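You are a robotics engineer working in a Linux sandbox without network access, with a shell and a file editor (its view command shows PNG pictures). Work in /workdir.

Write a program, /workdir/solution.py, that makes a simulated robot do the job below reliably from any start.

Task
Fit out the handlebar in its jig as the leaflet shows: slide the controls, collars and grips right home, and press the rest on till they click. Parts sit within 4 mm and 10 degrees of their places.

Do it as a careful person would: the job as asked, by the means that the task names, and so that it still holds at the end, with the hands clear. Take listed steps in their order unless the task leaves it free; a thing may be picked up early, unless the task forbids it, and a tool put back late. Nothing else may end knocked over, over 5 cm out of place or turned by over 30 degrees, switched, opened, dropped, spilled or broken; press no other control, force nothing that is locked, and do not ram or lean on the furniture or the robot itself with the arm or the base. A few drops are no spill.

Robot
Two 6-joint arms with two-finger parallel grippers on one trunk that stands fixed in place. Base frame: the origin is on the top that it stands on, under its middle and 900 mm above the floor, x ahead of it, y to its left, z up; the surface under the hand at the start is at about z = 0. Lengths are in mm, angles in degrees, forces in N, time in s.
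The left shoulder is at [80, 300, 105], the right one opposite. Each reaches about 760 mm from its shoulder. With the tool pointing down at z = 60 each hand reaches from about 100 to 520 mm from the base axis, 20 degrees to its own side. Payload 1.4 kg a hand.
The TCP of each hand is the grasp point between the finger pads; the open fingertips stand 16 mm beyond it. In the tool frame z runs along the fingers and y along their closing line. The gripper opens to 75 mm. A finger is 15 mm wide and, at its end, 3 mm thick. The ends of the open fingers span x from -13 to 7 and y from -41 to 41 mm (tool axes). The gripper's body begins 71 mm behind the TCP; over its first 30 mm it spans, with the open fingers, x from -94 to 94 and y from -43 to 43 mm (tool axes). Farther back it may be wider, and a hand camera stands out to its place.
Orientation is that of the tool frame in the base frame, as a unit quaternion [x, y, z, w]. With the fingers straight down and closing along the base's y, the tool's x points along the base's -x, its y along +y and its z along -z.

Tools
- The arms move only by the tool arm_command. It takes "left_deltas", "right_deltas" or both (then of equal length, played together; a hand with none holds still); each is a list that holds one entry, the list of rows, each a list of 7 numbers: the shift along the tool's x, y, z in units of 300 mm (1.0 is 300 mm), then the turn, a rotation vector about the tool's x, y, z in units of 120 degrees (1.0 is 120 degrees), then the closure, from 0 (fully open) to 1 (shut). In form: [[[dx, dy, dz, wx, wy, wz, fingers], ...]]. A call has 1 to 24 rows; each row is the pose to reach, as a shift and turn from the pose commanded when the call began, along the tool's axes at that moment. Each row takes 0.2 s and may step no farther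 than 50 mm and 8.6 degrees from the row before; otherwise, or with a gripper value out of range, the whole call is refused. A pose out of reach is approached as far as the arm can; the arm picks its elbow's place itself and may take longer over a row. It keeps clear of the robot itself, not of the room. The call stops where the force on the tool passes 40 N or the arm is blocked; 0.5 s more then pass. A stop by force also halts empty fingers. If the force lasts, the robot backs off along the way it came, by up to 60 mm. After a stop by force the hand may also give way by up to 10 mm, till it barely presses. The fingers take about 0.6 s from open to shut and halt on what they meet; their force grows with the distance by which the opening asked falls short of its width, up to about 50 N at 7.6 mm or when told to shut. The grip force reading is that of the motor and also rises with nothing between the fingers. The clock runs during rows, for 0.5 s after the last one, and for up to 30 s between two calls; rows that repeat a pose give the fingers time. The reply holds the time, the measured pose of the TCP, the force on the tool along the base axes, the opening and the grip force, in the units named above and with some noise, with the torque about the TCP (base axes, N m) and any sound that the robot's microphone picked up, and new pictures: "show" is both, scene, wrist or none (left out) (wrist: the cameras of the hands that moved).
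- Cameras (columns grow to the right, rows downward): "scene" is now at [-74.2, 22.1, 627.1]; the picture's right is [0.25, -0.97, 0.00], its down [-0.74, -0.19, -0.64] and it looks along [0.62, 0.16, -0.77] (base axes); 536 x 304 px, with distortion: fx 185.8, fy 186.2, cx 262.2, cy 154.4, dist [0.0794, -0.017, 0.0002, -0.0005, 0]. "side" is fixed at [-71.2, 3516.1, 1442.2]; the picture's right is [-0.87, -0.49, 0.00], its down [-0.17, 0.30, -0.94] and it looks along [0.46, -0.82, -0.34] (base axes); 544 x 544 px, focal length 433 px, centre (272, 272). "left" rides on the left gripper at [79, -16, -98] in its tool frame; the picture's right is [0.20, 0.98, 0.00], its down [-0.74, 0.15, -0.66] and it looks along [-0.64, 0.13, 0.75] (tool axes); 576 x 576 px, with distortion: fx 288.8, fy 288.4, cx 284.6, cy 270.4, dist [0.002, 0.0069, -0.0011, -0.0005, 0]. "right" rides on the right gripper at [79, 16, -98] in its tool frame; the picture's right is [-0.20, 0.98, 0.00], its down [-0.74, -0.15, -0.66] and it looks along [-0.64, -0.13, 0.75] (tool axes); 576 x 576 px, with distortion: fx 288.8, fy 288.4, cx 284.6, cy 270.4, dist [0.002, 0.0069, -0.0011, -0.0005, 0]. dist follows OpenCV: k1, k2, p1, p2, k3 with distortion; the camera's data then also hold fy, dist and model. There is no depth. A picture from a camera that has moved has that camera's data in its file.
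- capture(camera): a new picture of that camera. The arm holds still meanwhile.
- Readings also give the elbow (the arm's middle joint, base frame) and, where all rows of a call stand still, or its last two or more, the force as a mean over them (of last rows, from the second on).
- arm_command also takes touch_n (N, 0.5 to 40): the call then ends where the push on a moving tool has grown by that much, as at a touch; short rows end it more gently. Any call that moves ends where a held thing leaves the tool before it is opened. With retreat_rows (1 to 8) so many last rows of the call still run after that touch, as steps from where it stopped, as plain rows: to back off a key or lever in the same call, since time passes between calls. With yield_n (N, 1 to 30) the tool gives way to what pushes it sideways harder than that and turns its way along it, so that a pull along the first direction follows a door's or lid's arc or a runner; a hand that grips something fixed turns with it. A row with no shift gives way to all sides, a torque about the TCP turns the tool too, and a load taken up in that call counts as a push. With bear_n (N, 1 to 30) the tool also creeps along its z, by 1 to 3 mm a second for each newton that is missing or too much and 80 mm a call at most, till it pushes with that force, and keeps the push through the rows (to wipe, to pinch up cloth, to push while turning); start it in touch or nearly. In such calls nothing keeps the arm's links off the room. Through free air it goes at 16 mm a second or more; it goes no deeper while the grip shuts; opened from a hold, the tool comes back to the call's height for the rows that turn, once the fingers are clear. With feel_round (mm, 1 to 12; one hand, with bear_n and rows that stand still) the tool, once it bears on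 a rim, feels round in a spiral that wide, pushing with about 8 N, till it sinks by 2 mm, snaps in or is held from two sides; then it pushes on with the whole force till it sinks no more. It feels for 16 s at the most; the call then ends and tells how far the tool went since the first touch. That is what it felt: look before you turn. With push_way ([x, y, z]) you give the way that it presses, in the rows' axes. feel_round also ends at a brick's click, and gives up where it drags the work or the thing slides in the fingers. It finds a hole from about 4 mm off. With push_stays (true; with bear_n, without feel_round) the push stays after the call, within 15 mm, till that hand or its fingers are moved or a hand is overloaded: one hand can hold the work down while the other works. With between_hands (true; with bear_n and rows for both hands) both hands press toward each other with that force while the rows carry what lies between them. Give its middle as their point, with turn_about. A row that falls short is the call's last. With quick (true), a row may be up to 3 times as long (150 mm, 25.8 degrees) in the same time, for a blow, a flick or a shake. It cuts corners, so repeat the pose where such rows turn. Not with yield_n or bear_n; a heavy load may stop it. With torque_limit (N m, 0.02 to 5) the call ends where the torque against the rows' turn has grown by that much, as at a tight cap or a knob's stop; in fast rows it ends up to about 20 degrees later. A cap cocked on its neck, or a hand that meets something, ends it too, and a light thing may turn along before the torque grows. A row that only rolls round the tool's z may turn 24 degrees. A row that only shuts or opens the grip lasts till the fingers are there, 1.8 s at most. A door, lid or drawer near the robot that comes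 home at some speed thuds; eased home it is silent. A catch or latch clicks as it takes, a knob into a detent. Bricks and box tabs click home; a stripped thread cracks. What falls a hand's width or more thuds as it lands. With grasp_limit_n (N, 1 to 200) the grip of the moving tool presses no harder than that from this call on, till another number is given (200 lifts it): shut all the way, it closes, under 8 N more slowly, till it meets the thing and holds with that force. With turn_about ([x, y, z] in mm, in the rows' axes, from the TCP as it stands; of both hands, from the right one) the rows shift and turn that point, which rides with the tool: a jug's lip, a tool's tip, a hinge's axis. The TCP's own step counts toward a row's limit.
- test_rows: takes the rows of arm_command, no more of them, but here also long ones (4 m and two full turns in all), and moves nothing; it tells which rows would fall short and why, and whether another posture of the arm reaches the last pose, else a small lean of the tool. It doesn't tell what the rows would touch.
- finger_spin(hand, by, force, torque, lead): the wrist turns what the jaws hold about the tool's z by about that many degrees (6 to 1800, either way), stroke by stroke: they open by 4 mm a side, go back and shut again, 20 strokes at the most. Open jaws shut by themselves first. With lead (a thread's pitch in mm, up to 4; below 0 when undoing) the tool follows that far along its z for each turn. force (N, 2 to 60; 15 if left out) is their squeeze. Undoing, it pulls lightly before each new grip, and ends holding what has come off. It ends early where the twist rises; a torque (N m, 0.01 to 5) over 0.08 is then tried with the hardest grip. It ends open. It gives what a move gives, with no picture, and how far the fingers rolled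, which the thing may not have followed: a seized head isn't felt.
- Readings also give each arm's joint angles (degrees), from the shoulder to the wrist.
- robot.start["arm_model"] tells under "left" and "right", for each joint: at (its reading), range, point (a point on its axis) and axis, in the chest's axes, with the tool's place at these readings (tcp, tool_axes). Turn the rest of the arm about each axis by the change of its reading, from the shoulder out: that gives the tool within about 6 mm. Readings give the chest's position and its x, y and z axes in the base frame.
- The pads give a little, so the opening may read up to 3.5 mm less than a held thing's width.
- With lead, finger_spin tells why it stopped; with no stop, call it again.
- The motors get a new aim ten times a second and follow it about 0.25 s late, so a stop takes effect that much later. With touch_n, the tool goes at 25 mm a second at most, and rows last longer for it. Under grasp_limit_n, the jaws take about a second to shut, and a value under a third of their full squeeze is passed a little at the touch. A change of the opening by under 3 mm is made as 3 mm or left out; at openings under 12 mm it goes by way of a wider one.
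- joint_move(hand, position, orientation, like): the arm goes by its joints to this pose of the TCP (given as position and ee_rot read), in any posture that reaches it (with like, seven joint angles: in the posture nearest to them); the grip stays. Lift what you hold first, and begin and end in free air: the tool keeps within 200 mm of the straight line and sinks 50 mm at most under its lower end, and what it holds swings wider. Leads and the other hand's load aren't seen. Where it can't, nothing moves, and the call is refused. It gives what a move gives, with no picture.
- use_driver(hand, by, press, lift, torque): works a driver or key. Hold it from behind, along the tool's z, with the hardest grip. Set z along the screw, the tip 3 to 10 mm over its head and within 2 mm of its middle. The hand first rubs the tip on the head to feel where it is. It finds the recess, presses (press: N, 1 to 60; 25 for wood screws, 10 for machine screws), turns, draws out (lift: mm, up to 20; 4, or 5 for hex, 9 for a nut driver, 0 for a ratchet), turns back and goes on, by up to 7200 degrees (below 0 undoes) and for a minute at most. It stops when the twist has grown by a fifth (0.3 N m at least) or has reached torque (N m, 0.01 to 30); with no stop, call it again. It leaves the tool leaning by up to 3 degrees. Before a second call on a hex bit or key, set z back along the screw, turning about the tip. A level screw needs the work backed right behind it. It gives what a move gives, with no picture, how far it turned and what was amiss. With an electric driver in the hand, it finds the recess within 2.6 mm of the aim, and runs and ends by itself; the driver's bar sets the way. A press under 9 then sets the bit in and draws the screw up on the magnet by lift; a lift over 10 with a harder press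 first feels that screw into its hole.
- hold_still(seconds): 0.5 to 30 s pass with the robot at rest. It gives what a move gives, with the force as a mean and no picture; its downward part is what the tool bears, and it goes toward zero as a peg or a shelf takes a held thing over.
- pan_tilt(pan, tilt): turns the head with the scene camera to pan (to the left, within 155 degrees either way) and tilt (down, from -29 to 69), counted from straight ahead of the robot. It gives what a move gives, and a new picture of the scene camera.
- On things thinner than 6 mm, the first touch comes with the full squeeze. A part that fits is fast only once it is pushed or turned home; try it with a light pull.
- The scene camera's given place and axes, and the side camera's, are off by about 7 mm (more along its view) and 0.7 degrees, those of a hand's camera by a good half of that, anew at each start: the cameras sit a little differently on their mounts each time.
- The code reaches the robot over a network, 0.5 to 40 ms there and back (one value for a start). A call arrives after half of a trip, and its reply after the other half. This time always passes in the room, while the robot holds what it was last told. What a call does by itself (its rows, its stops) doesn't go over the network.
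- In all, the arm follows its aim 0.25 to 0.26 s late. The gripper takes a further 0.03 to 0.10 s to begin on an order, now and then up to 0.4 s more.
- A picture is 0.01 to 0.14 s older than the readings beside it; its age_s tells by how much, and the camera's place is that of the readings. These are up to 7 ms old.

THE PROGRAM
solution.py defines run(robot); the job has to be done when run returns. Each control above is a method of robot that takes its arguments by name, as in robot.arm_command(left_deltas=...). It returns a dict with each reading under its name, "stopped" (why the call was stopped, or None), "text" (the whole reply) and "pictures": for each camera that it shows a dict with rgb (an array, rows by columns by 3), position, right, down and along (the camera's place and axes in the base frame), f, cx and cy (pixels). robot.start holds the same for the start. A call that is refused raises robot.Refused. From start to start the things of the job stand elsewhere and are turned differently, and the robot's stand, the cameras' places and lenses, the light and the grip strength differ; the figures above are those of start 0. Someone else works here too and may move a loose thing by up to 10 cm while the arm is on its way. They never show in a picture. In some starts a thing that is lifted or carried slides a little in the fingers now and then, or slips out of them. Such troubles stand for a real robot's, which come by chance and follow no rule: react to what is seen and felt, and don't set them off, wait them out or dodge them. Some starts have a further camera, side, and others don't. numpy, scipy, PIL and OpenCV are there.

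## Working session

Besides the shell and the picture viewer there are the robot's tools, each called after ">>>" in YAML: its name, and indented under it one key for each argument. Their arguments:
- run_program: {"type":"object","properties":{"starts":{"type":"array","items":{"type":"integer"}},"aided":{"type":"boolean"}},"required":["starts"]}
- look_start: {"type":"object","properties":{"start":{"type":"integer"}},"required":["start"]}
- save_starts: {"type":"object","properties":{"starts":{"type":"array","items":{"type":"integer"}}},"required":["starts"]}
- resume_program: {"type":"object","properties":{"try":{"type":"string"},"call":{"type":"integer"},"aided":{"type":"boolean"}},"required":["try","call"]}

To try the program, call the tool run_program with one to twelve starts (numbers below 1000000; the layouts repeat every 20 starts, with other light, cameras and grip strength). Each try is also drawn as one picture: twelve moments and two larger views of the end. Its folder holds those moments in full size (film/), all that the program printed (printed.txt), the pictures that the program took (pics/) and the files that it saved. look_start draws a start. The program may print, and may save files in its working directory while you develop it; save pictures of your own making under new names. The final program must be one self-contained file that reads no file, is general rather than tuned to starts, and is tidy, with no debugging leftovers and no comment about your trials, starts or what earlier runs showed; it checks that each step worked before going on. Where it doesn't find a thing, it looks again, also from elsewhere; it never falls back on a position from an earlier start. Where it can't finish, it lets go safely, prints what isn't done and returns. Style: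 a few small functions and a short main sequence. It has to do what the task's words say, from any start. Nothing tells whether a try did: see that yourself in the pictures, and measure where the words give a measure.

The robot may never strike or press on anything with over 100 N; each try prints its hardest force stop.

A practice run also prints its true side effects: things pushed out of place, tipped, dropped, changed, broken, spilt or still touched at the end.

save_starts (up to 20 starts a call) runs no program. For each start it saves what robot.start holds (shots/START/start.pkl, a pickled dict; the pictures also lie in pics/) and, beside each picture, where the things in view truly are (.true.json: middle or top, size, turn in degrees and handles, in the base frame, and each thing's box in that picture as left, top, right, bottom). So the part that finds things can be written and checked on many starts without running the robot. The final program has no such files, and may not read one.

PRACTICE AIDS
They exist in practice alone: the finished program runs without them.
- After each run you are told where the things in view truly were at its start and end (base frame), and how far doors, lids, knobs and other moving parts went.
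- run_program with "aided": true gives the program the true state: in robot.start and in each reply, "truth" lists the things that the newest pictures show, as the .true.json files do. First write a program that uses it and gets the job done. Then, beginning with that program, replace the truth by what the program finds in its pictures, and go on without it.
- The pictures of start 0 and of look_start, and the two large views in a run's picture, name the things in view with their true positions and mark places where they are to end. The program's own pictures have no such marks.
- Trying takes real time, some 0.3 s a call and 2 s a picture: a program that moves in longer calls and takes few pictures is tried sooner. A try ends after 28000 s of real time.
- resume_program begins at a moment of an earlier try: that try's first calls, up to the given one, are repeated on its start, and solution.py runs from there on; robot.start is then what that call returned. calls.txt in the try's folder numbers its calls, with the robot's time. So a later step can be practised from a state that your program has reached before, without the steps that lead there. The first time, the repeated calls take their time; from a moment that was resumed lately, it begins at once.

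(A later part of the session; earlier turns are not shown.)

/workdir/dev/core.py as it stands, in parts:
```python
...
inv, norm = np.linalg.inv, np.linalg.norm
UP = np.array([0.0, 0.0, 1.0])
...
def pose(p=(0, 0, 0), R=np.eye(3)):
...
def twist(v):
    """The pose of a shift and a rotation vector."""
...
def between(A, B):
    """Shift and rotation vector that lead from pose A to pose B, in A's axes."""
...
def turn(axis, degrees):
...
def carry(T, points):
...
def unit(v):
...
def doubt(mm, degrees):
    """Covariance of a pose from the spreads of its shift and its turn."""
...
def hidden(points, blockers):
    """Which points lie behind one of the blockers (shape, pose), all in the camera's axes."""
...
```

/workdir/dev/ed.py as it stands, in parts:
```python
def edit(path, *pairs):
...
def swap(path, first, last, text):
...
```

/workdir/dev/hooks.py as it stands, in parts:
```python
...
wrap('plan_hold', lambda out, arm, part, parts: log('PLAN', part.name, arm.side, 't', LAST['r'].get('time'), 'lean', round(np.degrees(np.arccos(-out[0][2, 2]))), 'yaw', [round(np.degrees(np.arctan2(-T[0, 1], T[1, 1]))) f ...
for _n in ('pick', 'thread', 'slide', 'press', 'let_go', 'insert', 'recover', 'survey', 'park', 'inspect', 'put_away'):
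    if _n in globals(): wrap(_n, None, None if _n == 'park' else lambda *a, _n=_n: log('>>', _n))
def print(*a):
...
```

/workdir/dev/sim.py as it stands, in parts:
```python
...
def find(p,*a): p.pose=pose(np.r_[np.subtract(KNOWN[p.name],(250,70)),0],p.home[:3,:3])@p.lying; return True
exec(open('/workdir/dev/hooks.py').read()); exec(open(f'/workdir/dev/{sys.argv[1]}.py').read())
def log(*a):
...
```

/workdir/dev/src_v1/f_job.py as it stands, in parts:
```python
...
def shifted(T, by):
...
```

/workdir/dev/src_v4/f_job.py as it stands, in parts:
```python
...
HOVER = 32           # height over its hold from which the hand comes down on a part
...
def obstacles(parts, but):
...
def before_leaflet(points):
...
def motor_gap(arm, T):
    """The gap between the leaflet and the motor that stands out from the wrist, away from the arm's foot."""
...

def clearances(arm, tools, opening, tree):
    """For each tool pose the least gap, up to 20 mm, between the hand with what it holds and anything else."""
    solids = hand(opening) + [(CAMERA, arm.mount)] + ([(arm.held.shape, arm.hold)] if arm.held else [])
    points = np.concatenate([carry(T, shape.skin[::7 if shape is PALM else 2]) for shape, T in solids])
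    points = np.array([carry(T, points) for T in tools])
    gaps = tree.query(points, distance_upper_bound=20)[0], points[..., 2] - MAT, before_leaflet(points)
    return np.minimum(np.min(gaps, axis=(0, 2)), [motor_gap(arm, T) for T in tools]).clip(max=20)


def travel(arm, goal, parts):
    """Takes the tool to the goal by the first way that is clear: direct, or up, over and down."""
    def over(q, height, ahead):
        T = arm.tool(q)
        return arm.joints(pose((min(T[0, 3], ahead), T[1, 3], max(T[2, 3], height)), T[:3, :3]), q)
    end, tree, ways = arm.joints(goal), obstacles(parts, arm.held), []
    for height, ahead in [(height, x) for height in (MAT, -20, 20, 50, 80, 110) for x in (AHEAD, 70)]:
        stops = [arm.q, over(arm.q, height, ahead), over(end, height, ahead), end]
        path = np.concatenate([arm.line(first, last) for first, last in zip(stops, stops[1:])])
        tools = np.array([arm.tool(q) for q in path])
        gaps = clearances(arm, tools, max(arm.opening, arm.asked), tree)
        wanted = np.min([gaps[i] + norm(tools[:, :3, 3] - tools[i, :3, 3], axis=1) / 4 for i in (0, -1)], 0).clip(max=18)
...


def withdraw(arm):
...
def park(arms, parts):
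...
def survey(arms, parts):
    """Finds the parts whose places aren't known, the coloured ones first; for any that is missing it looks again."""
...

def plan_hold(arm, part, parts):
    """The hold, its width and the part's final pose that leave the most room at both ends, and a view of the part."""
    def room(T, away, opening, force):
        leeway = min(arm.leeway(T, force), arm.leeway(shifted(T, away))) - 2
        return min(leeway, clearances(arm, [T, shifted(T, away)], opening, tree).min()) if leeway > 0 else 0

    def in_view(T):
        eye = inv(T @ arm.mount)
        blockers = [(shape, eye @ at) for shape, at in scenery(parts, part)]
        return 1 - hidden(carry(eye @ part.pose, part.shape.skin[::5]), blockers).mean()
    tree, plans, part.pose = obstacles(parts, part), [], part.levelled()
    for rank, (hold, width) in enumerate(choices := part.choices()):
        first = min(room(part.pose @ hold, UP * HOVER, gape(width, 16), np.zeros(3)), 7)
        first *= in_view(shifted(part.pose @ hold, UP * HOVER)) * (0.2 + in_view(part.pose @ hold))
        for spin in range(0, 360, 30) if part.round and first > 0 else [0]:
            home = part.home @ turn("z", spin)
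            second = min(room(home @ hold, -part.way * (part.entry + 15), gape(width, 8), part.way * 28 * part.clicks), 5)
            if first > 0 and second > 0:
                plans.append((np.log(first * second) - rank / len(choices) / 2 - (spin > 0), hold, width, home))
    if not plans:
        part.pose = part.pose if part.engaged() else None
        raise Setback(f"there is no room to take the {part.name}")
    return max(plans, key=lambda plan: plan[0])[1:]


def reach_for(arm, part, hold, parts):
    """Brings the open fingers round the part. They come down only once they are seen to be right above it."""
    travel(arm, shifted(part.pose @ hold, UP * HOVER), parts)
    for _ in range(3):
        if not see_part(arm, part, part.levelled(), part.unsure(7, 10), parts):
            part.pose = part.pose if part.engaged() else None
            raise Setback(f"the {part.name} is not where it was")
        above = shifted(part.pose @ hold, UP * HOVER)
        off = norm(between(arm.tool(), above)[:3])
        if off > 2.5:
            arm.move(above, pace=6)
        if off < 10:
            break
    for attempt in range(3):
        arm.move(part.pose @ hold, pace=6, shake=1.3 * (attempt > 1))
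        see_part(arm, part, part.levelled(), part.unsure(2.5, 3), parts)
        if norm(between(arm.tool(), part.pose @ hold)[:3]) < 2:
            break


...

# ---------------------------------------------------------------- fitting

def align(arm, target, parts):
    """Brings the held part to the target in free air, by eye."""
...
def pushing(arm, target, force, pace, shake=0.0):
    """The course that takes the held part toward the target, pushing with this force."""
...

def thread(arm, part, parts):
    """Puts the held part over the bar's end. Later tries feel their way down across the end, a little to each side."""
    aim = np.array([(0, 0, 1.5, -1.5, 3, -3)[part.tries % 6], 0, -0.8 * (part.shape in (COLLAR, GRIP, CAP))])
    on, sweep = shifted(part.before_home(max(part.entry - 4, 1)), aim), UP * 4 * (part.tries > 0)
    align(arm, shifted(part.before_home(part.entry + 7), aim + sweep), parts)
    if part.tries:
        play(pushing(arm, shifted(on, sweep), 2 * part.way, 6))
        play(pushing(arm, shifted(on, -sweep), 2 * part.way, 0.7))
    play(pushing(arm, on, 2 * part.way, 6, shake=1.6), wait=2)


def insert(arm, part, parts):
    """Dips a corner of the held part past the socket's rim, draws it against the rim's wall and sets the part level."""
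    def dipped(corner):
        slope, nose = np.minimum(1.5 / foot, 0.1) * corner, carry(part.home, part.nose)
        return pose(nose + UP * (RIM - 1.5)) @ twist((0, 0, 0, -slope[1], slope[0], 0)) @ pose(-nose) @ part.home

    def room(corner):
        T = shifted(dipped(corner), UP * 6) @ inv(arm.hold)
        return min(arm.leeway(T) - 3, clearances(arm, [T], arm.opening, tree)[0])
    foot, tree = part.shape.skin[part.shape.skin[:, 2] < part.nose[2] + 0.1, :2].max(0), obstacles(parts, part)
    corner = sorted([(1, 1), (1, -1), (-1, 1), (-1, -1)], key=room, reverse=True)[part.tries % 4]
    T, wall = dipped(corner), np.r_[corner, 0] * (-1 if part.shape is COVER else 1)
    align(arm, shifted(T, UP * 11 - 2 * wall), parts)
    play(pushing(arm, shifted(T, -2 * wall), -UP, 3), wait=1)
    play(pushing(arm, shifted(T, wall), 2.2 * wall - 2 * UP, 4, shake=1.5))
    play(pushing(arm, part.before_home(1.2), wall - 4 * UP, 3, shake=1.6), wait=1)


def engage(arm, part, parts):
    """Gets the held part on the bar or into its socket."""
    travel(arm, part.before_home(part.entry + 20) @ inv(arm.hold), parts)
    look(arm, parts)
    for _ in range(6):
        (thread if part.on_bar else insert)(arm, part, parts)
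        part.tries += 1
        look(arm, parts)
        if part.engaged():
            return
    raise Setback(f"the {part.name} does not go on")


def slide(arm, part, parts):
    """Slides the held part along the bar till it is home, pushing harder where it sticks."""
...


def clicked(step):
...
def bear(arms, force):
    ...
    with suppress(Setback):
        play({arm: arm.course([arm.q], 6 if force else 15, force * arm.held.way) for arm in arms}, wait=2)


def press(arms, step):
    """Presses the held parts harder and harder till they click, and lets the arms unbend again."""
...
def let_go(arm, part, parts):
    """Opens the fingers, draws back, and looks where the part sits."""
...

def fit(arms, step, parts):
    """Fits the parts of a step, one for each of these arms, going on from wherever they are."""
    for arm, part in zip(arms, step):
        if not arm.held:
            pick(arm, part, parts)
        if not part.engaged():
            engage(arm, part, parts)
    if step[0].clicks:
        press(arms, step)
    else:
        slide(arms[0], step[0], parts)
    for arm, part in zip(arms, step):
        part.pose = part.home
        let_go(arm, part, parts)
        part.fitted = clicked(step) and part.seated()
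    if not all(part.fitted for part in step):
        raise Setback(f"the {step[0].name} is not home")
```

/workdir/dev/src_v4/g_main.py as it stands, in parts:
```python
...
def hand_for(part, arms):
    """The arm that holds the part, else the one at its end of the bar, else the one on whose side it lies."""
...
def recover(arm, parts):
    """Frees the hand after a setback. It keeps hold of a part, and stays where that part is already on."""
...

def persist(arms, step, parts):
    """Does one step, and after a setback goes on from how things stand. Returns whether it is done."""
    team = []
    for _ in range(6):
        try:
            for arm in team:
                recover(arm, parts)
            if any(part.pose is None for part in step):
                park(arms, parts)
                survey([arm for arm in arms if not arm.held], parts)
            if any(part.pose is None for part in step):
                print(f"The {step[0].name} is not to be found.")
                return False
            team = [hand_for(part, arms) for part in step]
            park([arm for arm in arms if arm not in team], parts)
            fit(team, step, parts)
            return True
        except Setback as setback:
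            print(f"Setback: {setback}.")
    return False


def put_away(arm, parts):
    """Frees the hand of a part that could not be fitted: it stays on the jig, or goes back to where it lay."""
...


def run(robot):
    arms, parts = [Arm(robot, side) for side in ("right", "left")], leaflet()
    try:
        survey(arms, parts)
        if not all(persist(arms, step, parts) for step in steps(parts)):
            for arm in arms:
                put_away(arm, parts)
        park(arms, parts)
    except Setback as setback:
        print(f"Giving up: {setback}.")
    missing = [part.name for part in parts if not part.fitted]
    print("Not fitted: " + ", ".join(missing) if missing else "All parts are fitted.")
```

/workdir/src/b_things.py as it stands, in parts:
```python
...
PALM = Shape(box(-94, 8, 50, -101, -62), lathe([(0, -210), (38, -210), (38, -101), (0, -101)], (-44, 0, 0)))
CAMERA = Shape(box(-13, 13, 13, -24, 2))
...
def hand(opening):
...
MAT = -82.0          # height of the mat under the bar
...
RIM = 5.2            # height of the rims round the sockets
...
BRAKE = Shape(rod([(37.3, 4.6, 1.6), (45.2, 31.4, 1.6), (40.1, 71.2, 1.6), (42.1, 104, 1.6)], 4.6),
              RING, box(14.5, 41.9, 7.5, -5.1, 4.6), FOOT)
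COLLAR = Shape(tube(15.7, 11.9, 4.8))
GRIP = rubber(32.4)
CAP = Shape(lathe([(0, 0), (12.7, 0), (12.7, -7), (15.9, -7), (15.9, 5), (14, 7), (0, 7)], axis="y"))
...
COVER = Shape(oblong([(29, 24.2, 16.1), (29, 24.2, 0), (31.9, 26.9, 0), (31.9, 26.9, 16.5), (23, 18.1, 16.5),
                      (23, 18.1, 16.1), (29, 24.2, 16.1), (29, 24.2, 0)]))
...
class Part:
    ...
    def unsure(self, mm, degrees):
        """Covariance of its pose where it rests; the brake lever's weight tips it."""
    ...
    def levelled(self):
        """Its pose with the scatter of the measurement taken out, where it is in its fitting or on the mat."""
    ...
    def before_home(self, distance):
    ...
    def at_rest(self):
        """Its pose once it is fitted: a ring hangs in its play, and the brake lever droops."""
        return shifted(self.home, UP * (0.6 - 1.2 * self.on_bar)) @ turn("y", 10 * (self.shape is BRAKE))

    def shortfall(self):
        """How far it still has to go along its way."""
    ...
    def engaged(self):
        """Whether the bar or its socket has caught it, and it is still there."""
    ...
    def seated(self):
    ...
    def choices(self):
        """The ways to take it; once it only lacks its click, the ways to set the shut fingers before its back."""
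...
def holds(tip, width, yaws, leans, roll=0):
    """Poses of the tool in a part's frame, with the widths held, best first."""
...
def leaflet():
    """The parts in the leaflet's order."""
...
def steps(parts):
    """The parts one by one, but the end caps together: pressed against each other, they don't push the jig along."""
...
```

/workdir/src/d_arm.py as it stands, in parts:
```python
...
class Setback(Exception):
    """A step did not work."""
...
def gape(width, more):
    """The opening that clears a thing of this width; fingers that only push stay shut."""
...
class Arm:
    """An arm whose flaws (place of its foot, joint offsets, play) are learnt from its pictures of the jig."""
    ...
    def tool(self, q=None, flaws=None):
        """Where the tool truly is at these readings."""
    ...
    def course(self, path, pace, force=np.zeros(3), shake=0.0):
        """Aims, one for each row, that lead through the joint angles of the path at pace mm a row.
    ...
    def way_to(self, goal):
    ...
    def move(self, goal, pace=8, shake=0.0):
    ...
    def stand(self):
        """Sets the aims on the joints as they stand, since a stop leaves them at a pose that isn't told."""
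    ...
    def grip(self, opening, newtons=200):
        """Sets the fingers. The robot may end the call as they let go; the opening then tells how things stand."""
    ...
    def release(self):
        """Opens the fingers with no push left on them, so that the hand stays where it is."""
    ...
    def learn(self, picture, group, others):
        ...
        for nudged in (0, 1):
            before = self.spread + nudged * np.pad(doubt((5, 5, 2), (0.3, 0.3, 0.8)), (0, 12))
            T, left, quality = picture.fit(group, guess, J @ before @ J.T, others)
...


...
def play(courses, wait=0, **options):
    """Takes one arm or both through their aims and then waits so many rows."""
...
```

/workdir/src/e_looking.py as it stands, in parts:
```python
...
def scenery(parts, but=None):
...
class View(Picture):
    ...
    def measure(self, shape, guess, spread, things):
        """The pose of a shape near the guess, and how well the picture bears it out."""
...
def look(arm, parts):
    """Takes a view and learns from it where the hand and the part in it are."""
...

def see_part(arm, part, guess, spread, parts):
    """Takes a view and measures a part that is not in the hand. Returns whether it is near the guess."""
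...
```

```bash
cd /workdir; export OMP_NUM_THREADS=1 OPENBLAS_NUM_THREADS=1; python - <<'E'
exec(open('/workdir/dev/ed.py').read())
edit('src/d_arm.py',('doubt((5, 5, 2), (0.3, 0.3, 0.8))','doubt((4, 4, 2), (0.3, 0.3, 0.8))'))
edit('src/b_things.py',('return shifted(self.home, UP * (0.6 - 1.2 * self.on_bar)) @ turn("y", 10 * (self.shape is BRAKE))',
  'height = -0.6 * (not self.clicks) if self.on_bar else 0.6\n        return shifted(self.home, UP * height) @ turn("y", 10 * (self.shape is BRAKE))'))
swap('src/f_job.py','def clearances','def travel','''def clearances(arm, tools, opening, tree):
    """For each tool pose the least gap, up to 20 mm, between the hand with what it holds and anything else.

    The farther a point of the hand is from the fingertips, the less surely its place is known.
    """
    solids = hand(opening) + [(CAMERA, arm.mount)] + ([(arm.held.shape, arm.hold)] if arm.held else [])
    points = np.concatenate([carry(T, shape.skin[::5 if shape is PALM else 2]) for shape, T in solids])
    margins, points = np.clip(-points[:, 2] / 12, 0, 4), np.array([carry(T, points) for T in tools])
    gaps = tree.query(points, distance_upper_bound=24)[0] - margins, points[..., 2] - MAT, before_leaflet(points)
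    return np.minimum(np.min(gaps, axis=(0, 2)), [motor_gap(arm, T) for T in tools]).clip(max=20)


''')
swap('src/f_job.py','def plan_hold','# ---------------------------------------------------------------- fitting','''def plan_hold(arm, part, parts):
    """The hold, its width and the part's final pose that leave the most room at both ends, and a view of the part."""
    def room(T, away, opening):
        leeway = min(arm.leeway(T), arm.leeway(shifted(T, away))) - 2
        return min(leeway, clearances(arm, [T, shifted(T, away)], opening, tree).min()) if leeway > 0 else 0

    def in_view(T, at):
        eye = inv(T @ arm.mount)
        blockers = [(shape, eye @ there) for shape, there in scenery(parts, part)]
        return 1.1 - hidden(carry(eye @ at, part.shape.skin[::5]), blockers).mean()
    tree, plans, part.pose = obstacles(parts, part), [], part.levelled()
    for rank, (hold, width) in enumerate(choices := part.choices()):
        start = part.pose @ hold
        first = min(room(start, UP * HOVER, gape(width, 16)), 7)
        first *= in_view(shifted(start, UP * HOVER), part.pose) * in_view(start, part.pose)
        for spin in range(0, 360, 30) if part.round and first > 0 else [0]:
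            home = part.home @ turn("z", spin)
            second = min(room(home @ hold, -part.way * (part.entry + 15), gape(width, 8)), 5)
            if first > 0 and second > 0:
                strain = min(arm.leeway(home @ hold, part.way * 28 * part.clicks) - 5, 0) / 3
                view = in_view(home @ hold, home) ** 3 * (0.5 if spin else 1)
                plans.append((np.log(first * second * view) + strain - rank / len(choices) / 2, hold, width, home))
    if not plans:
        part.pose = part.pose if part.engaged() else None
        raise Setback(f"there is no room to take the {part.name}")
    return max(plans, key=lambda plan: plan[0])[1:]


def reach_for(arm, part, parts):
    """Brings the fingers round the part. They come down only once they are seen to be right above it."""
    hold, arm.width, part.home = plan_hold(arm, part, parts)
    arm.work, arm.asked = part, gape(arm.width, 16)
    travel(arm, shifted(part.pose @ hold, UP * HOVER), parts)
    for _ in range(3):
        if not see_part(arm, part, part.unsure(7, 10), parts) and not part.engaged():
            part.pose = None
            raise Setback(f"the {part.name} is not where it was")
        above = shifted(part.pose @ hold, UP * HOVER)
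        off = norm(between(arm.tool(), above)[:3])
        if off > 2.5:
            arm.move(above, pace=6)
        if off < 10:
            break
    for attempt in range(3):
        arm.move(part.pose @ hold, pace=6, shake=1.3 * (attempt > 1 or part.round))
        see_part(arm, part, part.unsure(2.5, 3), parts)
        if norm(between(arm.tool(), part.pose @ hold)[:3]) < (1.4 if part.round else 2):
            break
    return hold


def pick(arm, part, parts):
    hold = reach_for(arm, part, parts)
    arm.grip(arm.width - 2.5 if part.soft else 0)
    if not -5 < arm.opening - arm.width < 1.6:
        raise Setback(f"the fingers missed the {part.name}")
    arm.held, arm.hold = part, inv(arm.tool()) @ part.pose
    arm.hold[1, 3] = inv(hold)[1, 3]
    if not part.engaged():
        part.taken_at = part.pose
        arm.move(shifted(arm.tool(), UP * HOVER))
    look(arm, parts)


def back_up(arm, part, parts):
    """Sets the shut fingertips against the back of a part that only lacks its click."""
    hold = reach_for(arm, part, parts)
    if not part.engaged():
        raise Setback(f"the {part.name} has come off")
    play({arm: arm.course(arm.way_to(shifted(part.pose @ hold, 7 * part.way)), 2)}, wait=2)


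''')
swap('src/f_job.py','def thread','def slide','''def thread(arm, part, parts):
    """Puts the held part over the bar's end. Later tries feel their way down across the end, a little to each side."""
    aim = np.array([(0, 0, 1.5, -1.5, 3, -3)[part.tries % 6], 0, -0.8 * (part.shape in (COLLAR, GRIP, CAP))])
    on, sweep = shifted(part.before_home(max(part.entry - 6, 0)), aim), UP * 4 * (part.tries > 0)
    align(arm, shifted(part.before_home(part.entry + 7), aim + sweep), parts)
    if part.tries:
        play(pushing(arm, shifted(on, sweep), 2 * part.way, 6))
        play(pushing(arm, shifted(on, -sweep), 2 * part.way, 0.7))
    play(pushing(arm, on, 2 * part.way, 6, shake=1.6), wait=2)
    if part.clicks:
        play(pushing(arm, shifted(part.home, -2 * UP), 2.5 * part.way - 1.5 * UP, 3, shake=1.5), wait=2)


def insert(arm, part, parts):
    """Dips an edge of the held part past the socket's rim, draws it against the rim's wall and sets the part level.

    Then it tugs the part aside, which takes it off the rim if it isn't in.
    """
    def dipped(edge):
        slope, nose = np.minimum(1.5 / foot, 0.12) * edge, carry(part.home, part.nose)
        return pose(nose + UP * (RIM - 1.5)) @ twist((0, 0, 0, -slope[1], slope[0], 0)) @ pose(-nose) @ part.home

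    def room(edge):
        T = shifted(dipped(edge), UP * 6) @ inv(arm.hold)
        return min(arm.leeway(T) - 3, clearances(arm, [T], arm.opening, tree)[0])
    foot, tree = part.shape.skin[part.shape.skin[:, 2] < part.nose[2] + 0.1, :2].max(0), obstacles(parts, part)
    back, aside = unit(arm.tool()[:2, :2].T)
    edges = [-1.4 * back, 1.4 * back] if part.round else [(1, 1), (1, -1), (-1, 1), (-1, -1)]
    edge = sorted(edges, key=room, reverse=True)[part.tries % len(edges)]
    T, wall = dipped(edge), np.r_[edge, 0] * (-1 if part.shape is COVER else 1)
    align(arm, shifted(T, UP * 11 - 2.5 * wall), parts)
    draw(arm, T, wall)
    play(pushing(arm, part.before_home(1.2), wall - 4 * UP, 3, shake=1.6))
    aside = np.r_[aside, 0] * np.copysign(1, aside @ wall[:2])
    play(pushing(arm, shifted(part.before_home(1.2), 3 * aside), 1.5 * aside - 2.5 * UP, 3, shake=1.5), wait=1)


def draw(arm, T, wall):
    play(pushing(arm, shifted(T, -2.5 * wall), -2 * UP, 3), wait=1)
    play(pushing(arm, shifted(T, wall), 2.2 * wall - 3.5 * UP, 4, shake=1.5))


def has_caught(part, view):
    """Whether the held part is on the bar, or has stayed in its fitting; the view tells little along its ray."""
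    if not part.clicks:
        return part.shortfall() < part.entry - 3.5
    miss, ray = part.pose[:3, 3] - part.before_home(1.3)[:3, 3], unit(part.pose[:3, 3] - view.camera[:3, 3])
    return norm(np.cross(miss, ray)) < 2.8 and abs(miss @ ray) < 6


def engage(arm, part, parts):
    """Gets the held part on the bar or into its socket."""
    part.caught = False
    travel(arm, part.before_home(part.entry + 20) @ inv(arm.hold), parts)
    look(arm, parts)
    for _ in range(6):
        (thread if part.on_bar else insert)(arm, part, parts)
        part.tries += 1
        part.caught = has_caught(part, look(arm, parts))
        if part.engaged():
            return
        part.caught = False
    raise Setback(f"the {part.name} does not go on")


''')
edit('src/f_job.py',('force * arm.held.way) for arm in arms}','force * arm.work.way) for arm in arms}'),
 ('    see_part(arm, part, part.levelled(), part.unsure(2.5, 3), parts)\n\n\ndef fit(','    see_part(arm, part, part.unsure(2.5, 3), parts)\n\n\ndef fit('))
swap('src/f_job.py','def fit(arms',None,'''def fit(arms, step, parts):
    """Fits the parts of a step, one for each of these arms, going on from wherever they are."""
    for arm, part in zip(arms, step):
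        if not arm.held:
            (back_up if part.clicks and part.engaged() else pick)(arm, part, parts)
        if not part.engaged():
            engage(arm, part, parts)
    if step[0].clicks:
        press(arms, step)
    else:
        slide(arms[0], step[0], parts)
    for arm, part in zip(arms, step):
        part.pose = part.home
        let_go(arm, part, parts)
    if not (clicked(step) and all(part.seated() for part in step)):
        raise Setback(f"the {step[0].name} is not home")
    for part in step:
        part.pose, part.fitted = part.at_rest(), True


def straighten(arm, part, parts):
    """Turns the brake lever back up in the play of its ring, with a light grip that leaves it home."""
    hold, arm.width = part.holds[0]
    arm.work, arm.asked = None, gape(arm.width, 16)
    travel(arm, shifted(part.pose @ hold, UP * HOVER), parts)
    for height in (HOVER, 0, 0):
        look(arm, parts)
        arm.move(shifted(part.pose @ hold, UP * height), pace=6)
    arm.grip(0, newtons=7)
    play({arm: arm.course(arm.way_to(turn("y", -5) @ arm.tool()), 1, np.array([-2, 0, -1]), shake=1.2)}, wait=1)
    arm.release()
    withdraw(arm)
''')
swap('src/e_looking.py','def see_part',None,'''def see_part(arm, part, spread, parts):
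    """Takes a view and measures a part that is not in the hand. Returns whether it is still near its last place."""
    T, quality = look(arm, parts).measure(part.shape, part.levelled(), spread, scenery(parts, part))
    if quality > 0.45:
        part.pose = T
    return quality > 0.45
''')
swap('src/g_main.py','def run(robot):',None,'''def run(robot):
    arms, parts = [Arm(robot, side) for side in ("right", "left")], leaflet()
    try:
        survey(arms, parts)
        for step in steps(parts):
            persist(arms, step, parts)
        park(arms[:1], parts)
        straighten(arms[1], next(part for part in parts if part.shape is BRAKE), parts)
    except Setback as setback:
        print(f"Giving up: {setback}.")
        for arm in arms:
            with suppress(Setback):
                put_away(arm, parts)
    with suppress(Setback):
        park(arms, parts)
    missing = [part.name for part in parts if not part.fitted]
    print("Not fitted: " + ", ".join(missing) if missing else "All parts are fitted.")
''')
swap('src/g_main.py','def persist','def put_away','''def persist(arms, step, parts):
    """Does one step, and after a setback goes on from how things stand."""
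    team = []
    for _ in range(6):
        try:
            for arm in team:
                recover(arm, parts)
            if any(part.pose is None for part in step):
                park(arms, parts)
                survey([arm for arm in arms if not arm.held], parts)
            if any(part.pose is None for part in step):
                break
            team = [hand_for(part, arms) for part in step]
            park([arm for arm in arms if arm not in team], parts)
            return fit(team, step, parts)
        except Setback as setback:
            print(f"Setback: {setback}.")
    raise Setback(f"the {step[0].name} could not be {'found' if step[0].pose is None else 'fitted'}")


''')
s=open('/workdir/dev/hooks.py').read().replace("'inspect', 'put_away'","'inspect', 'put_away', 'back_up', 'straighten'"); open('/workdir/dev/hooks.py','w').write(s)
E
./mk.sh full; python dev/sim.py full 0 | cut -c1-110; python dev/sim.py full 0 -p | cut -c1-110 | tail -22
```

```text
t41 n24 SETBACK in plan_hold there is no room to take the light switch
t41 n24 SETBACK in pick there is no room to take the light switch
t74 n45 SETBACK in plan_hold there is no room to take the light switch
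t74 n45 SETBACK in pick there is no room to take the light switch
t108 n66 SETBACK in plan_hold there is no room to take the light switch
t108 n66 SETBACK in pick there is no room to take the light switch
t141 n87 SETBACK in plan_hold there is no room to take the light switch
t141 n87 SETBACK in pick there is no room to take the light switch
t174 n108 SETBACK in plan_hold there is no room to take the light switch
t174 n108 SETBACK in pick there is no room to take the light switch
t208 n129 SETBACK in plan_hold there is no room to take the light switch
t208 n129 SETBACK in pick there is no room to take the light switch
Giving up: the light switch could not be found.
Not fitted: light switch, bell, throttle, brake lever, right collar, left collar, right grip, left grip, right
sim s 216.60000000000002 calls 135 cpu 3.942920446395874
t41 n24 SETBACK in plan_hold there is no room to take the light switch
t41 n24 SETBACK in pick there is no room to take the light switch
t74 n45 SETBACK in plan_hold there is no room to take the light switch
t74 n45 SETBACK in pick there is no room to take the light switch
t108 n66 SETBACK in plan_hold there is no room to take the light switch
t108 n66 SETBACK in pick there is no room to take the light switch
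t141 n87 SETBACK in plan_hold there is no room to take the light switch
t141 n87 SETBACK in pick there is no room to take the light switch
t174 n108 SETBACK in plan_hold there is no room to take the light switch
t174 n108 SETBACK in pick there is no room to take the light switch
t208 n129 SETBACK in plan_hold there is no room to take the light switch
t208 n129 SETBACK in pick there is no room to take the light switch
Giving up: the light switch could not be found.
Not fitted: light switch, bell, throttle, brake lever, right collar, left collar, right grip, left grip, right
sim s 216.60000000000002 calls 135 cpu 4.087603569030762
```

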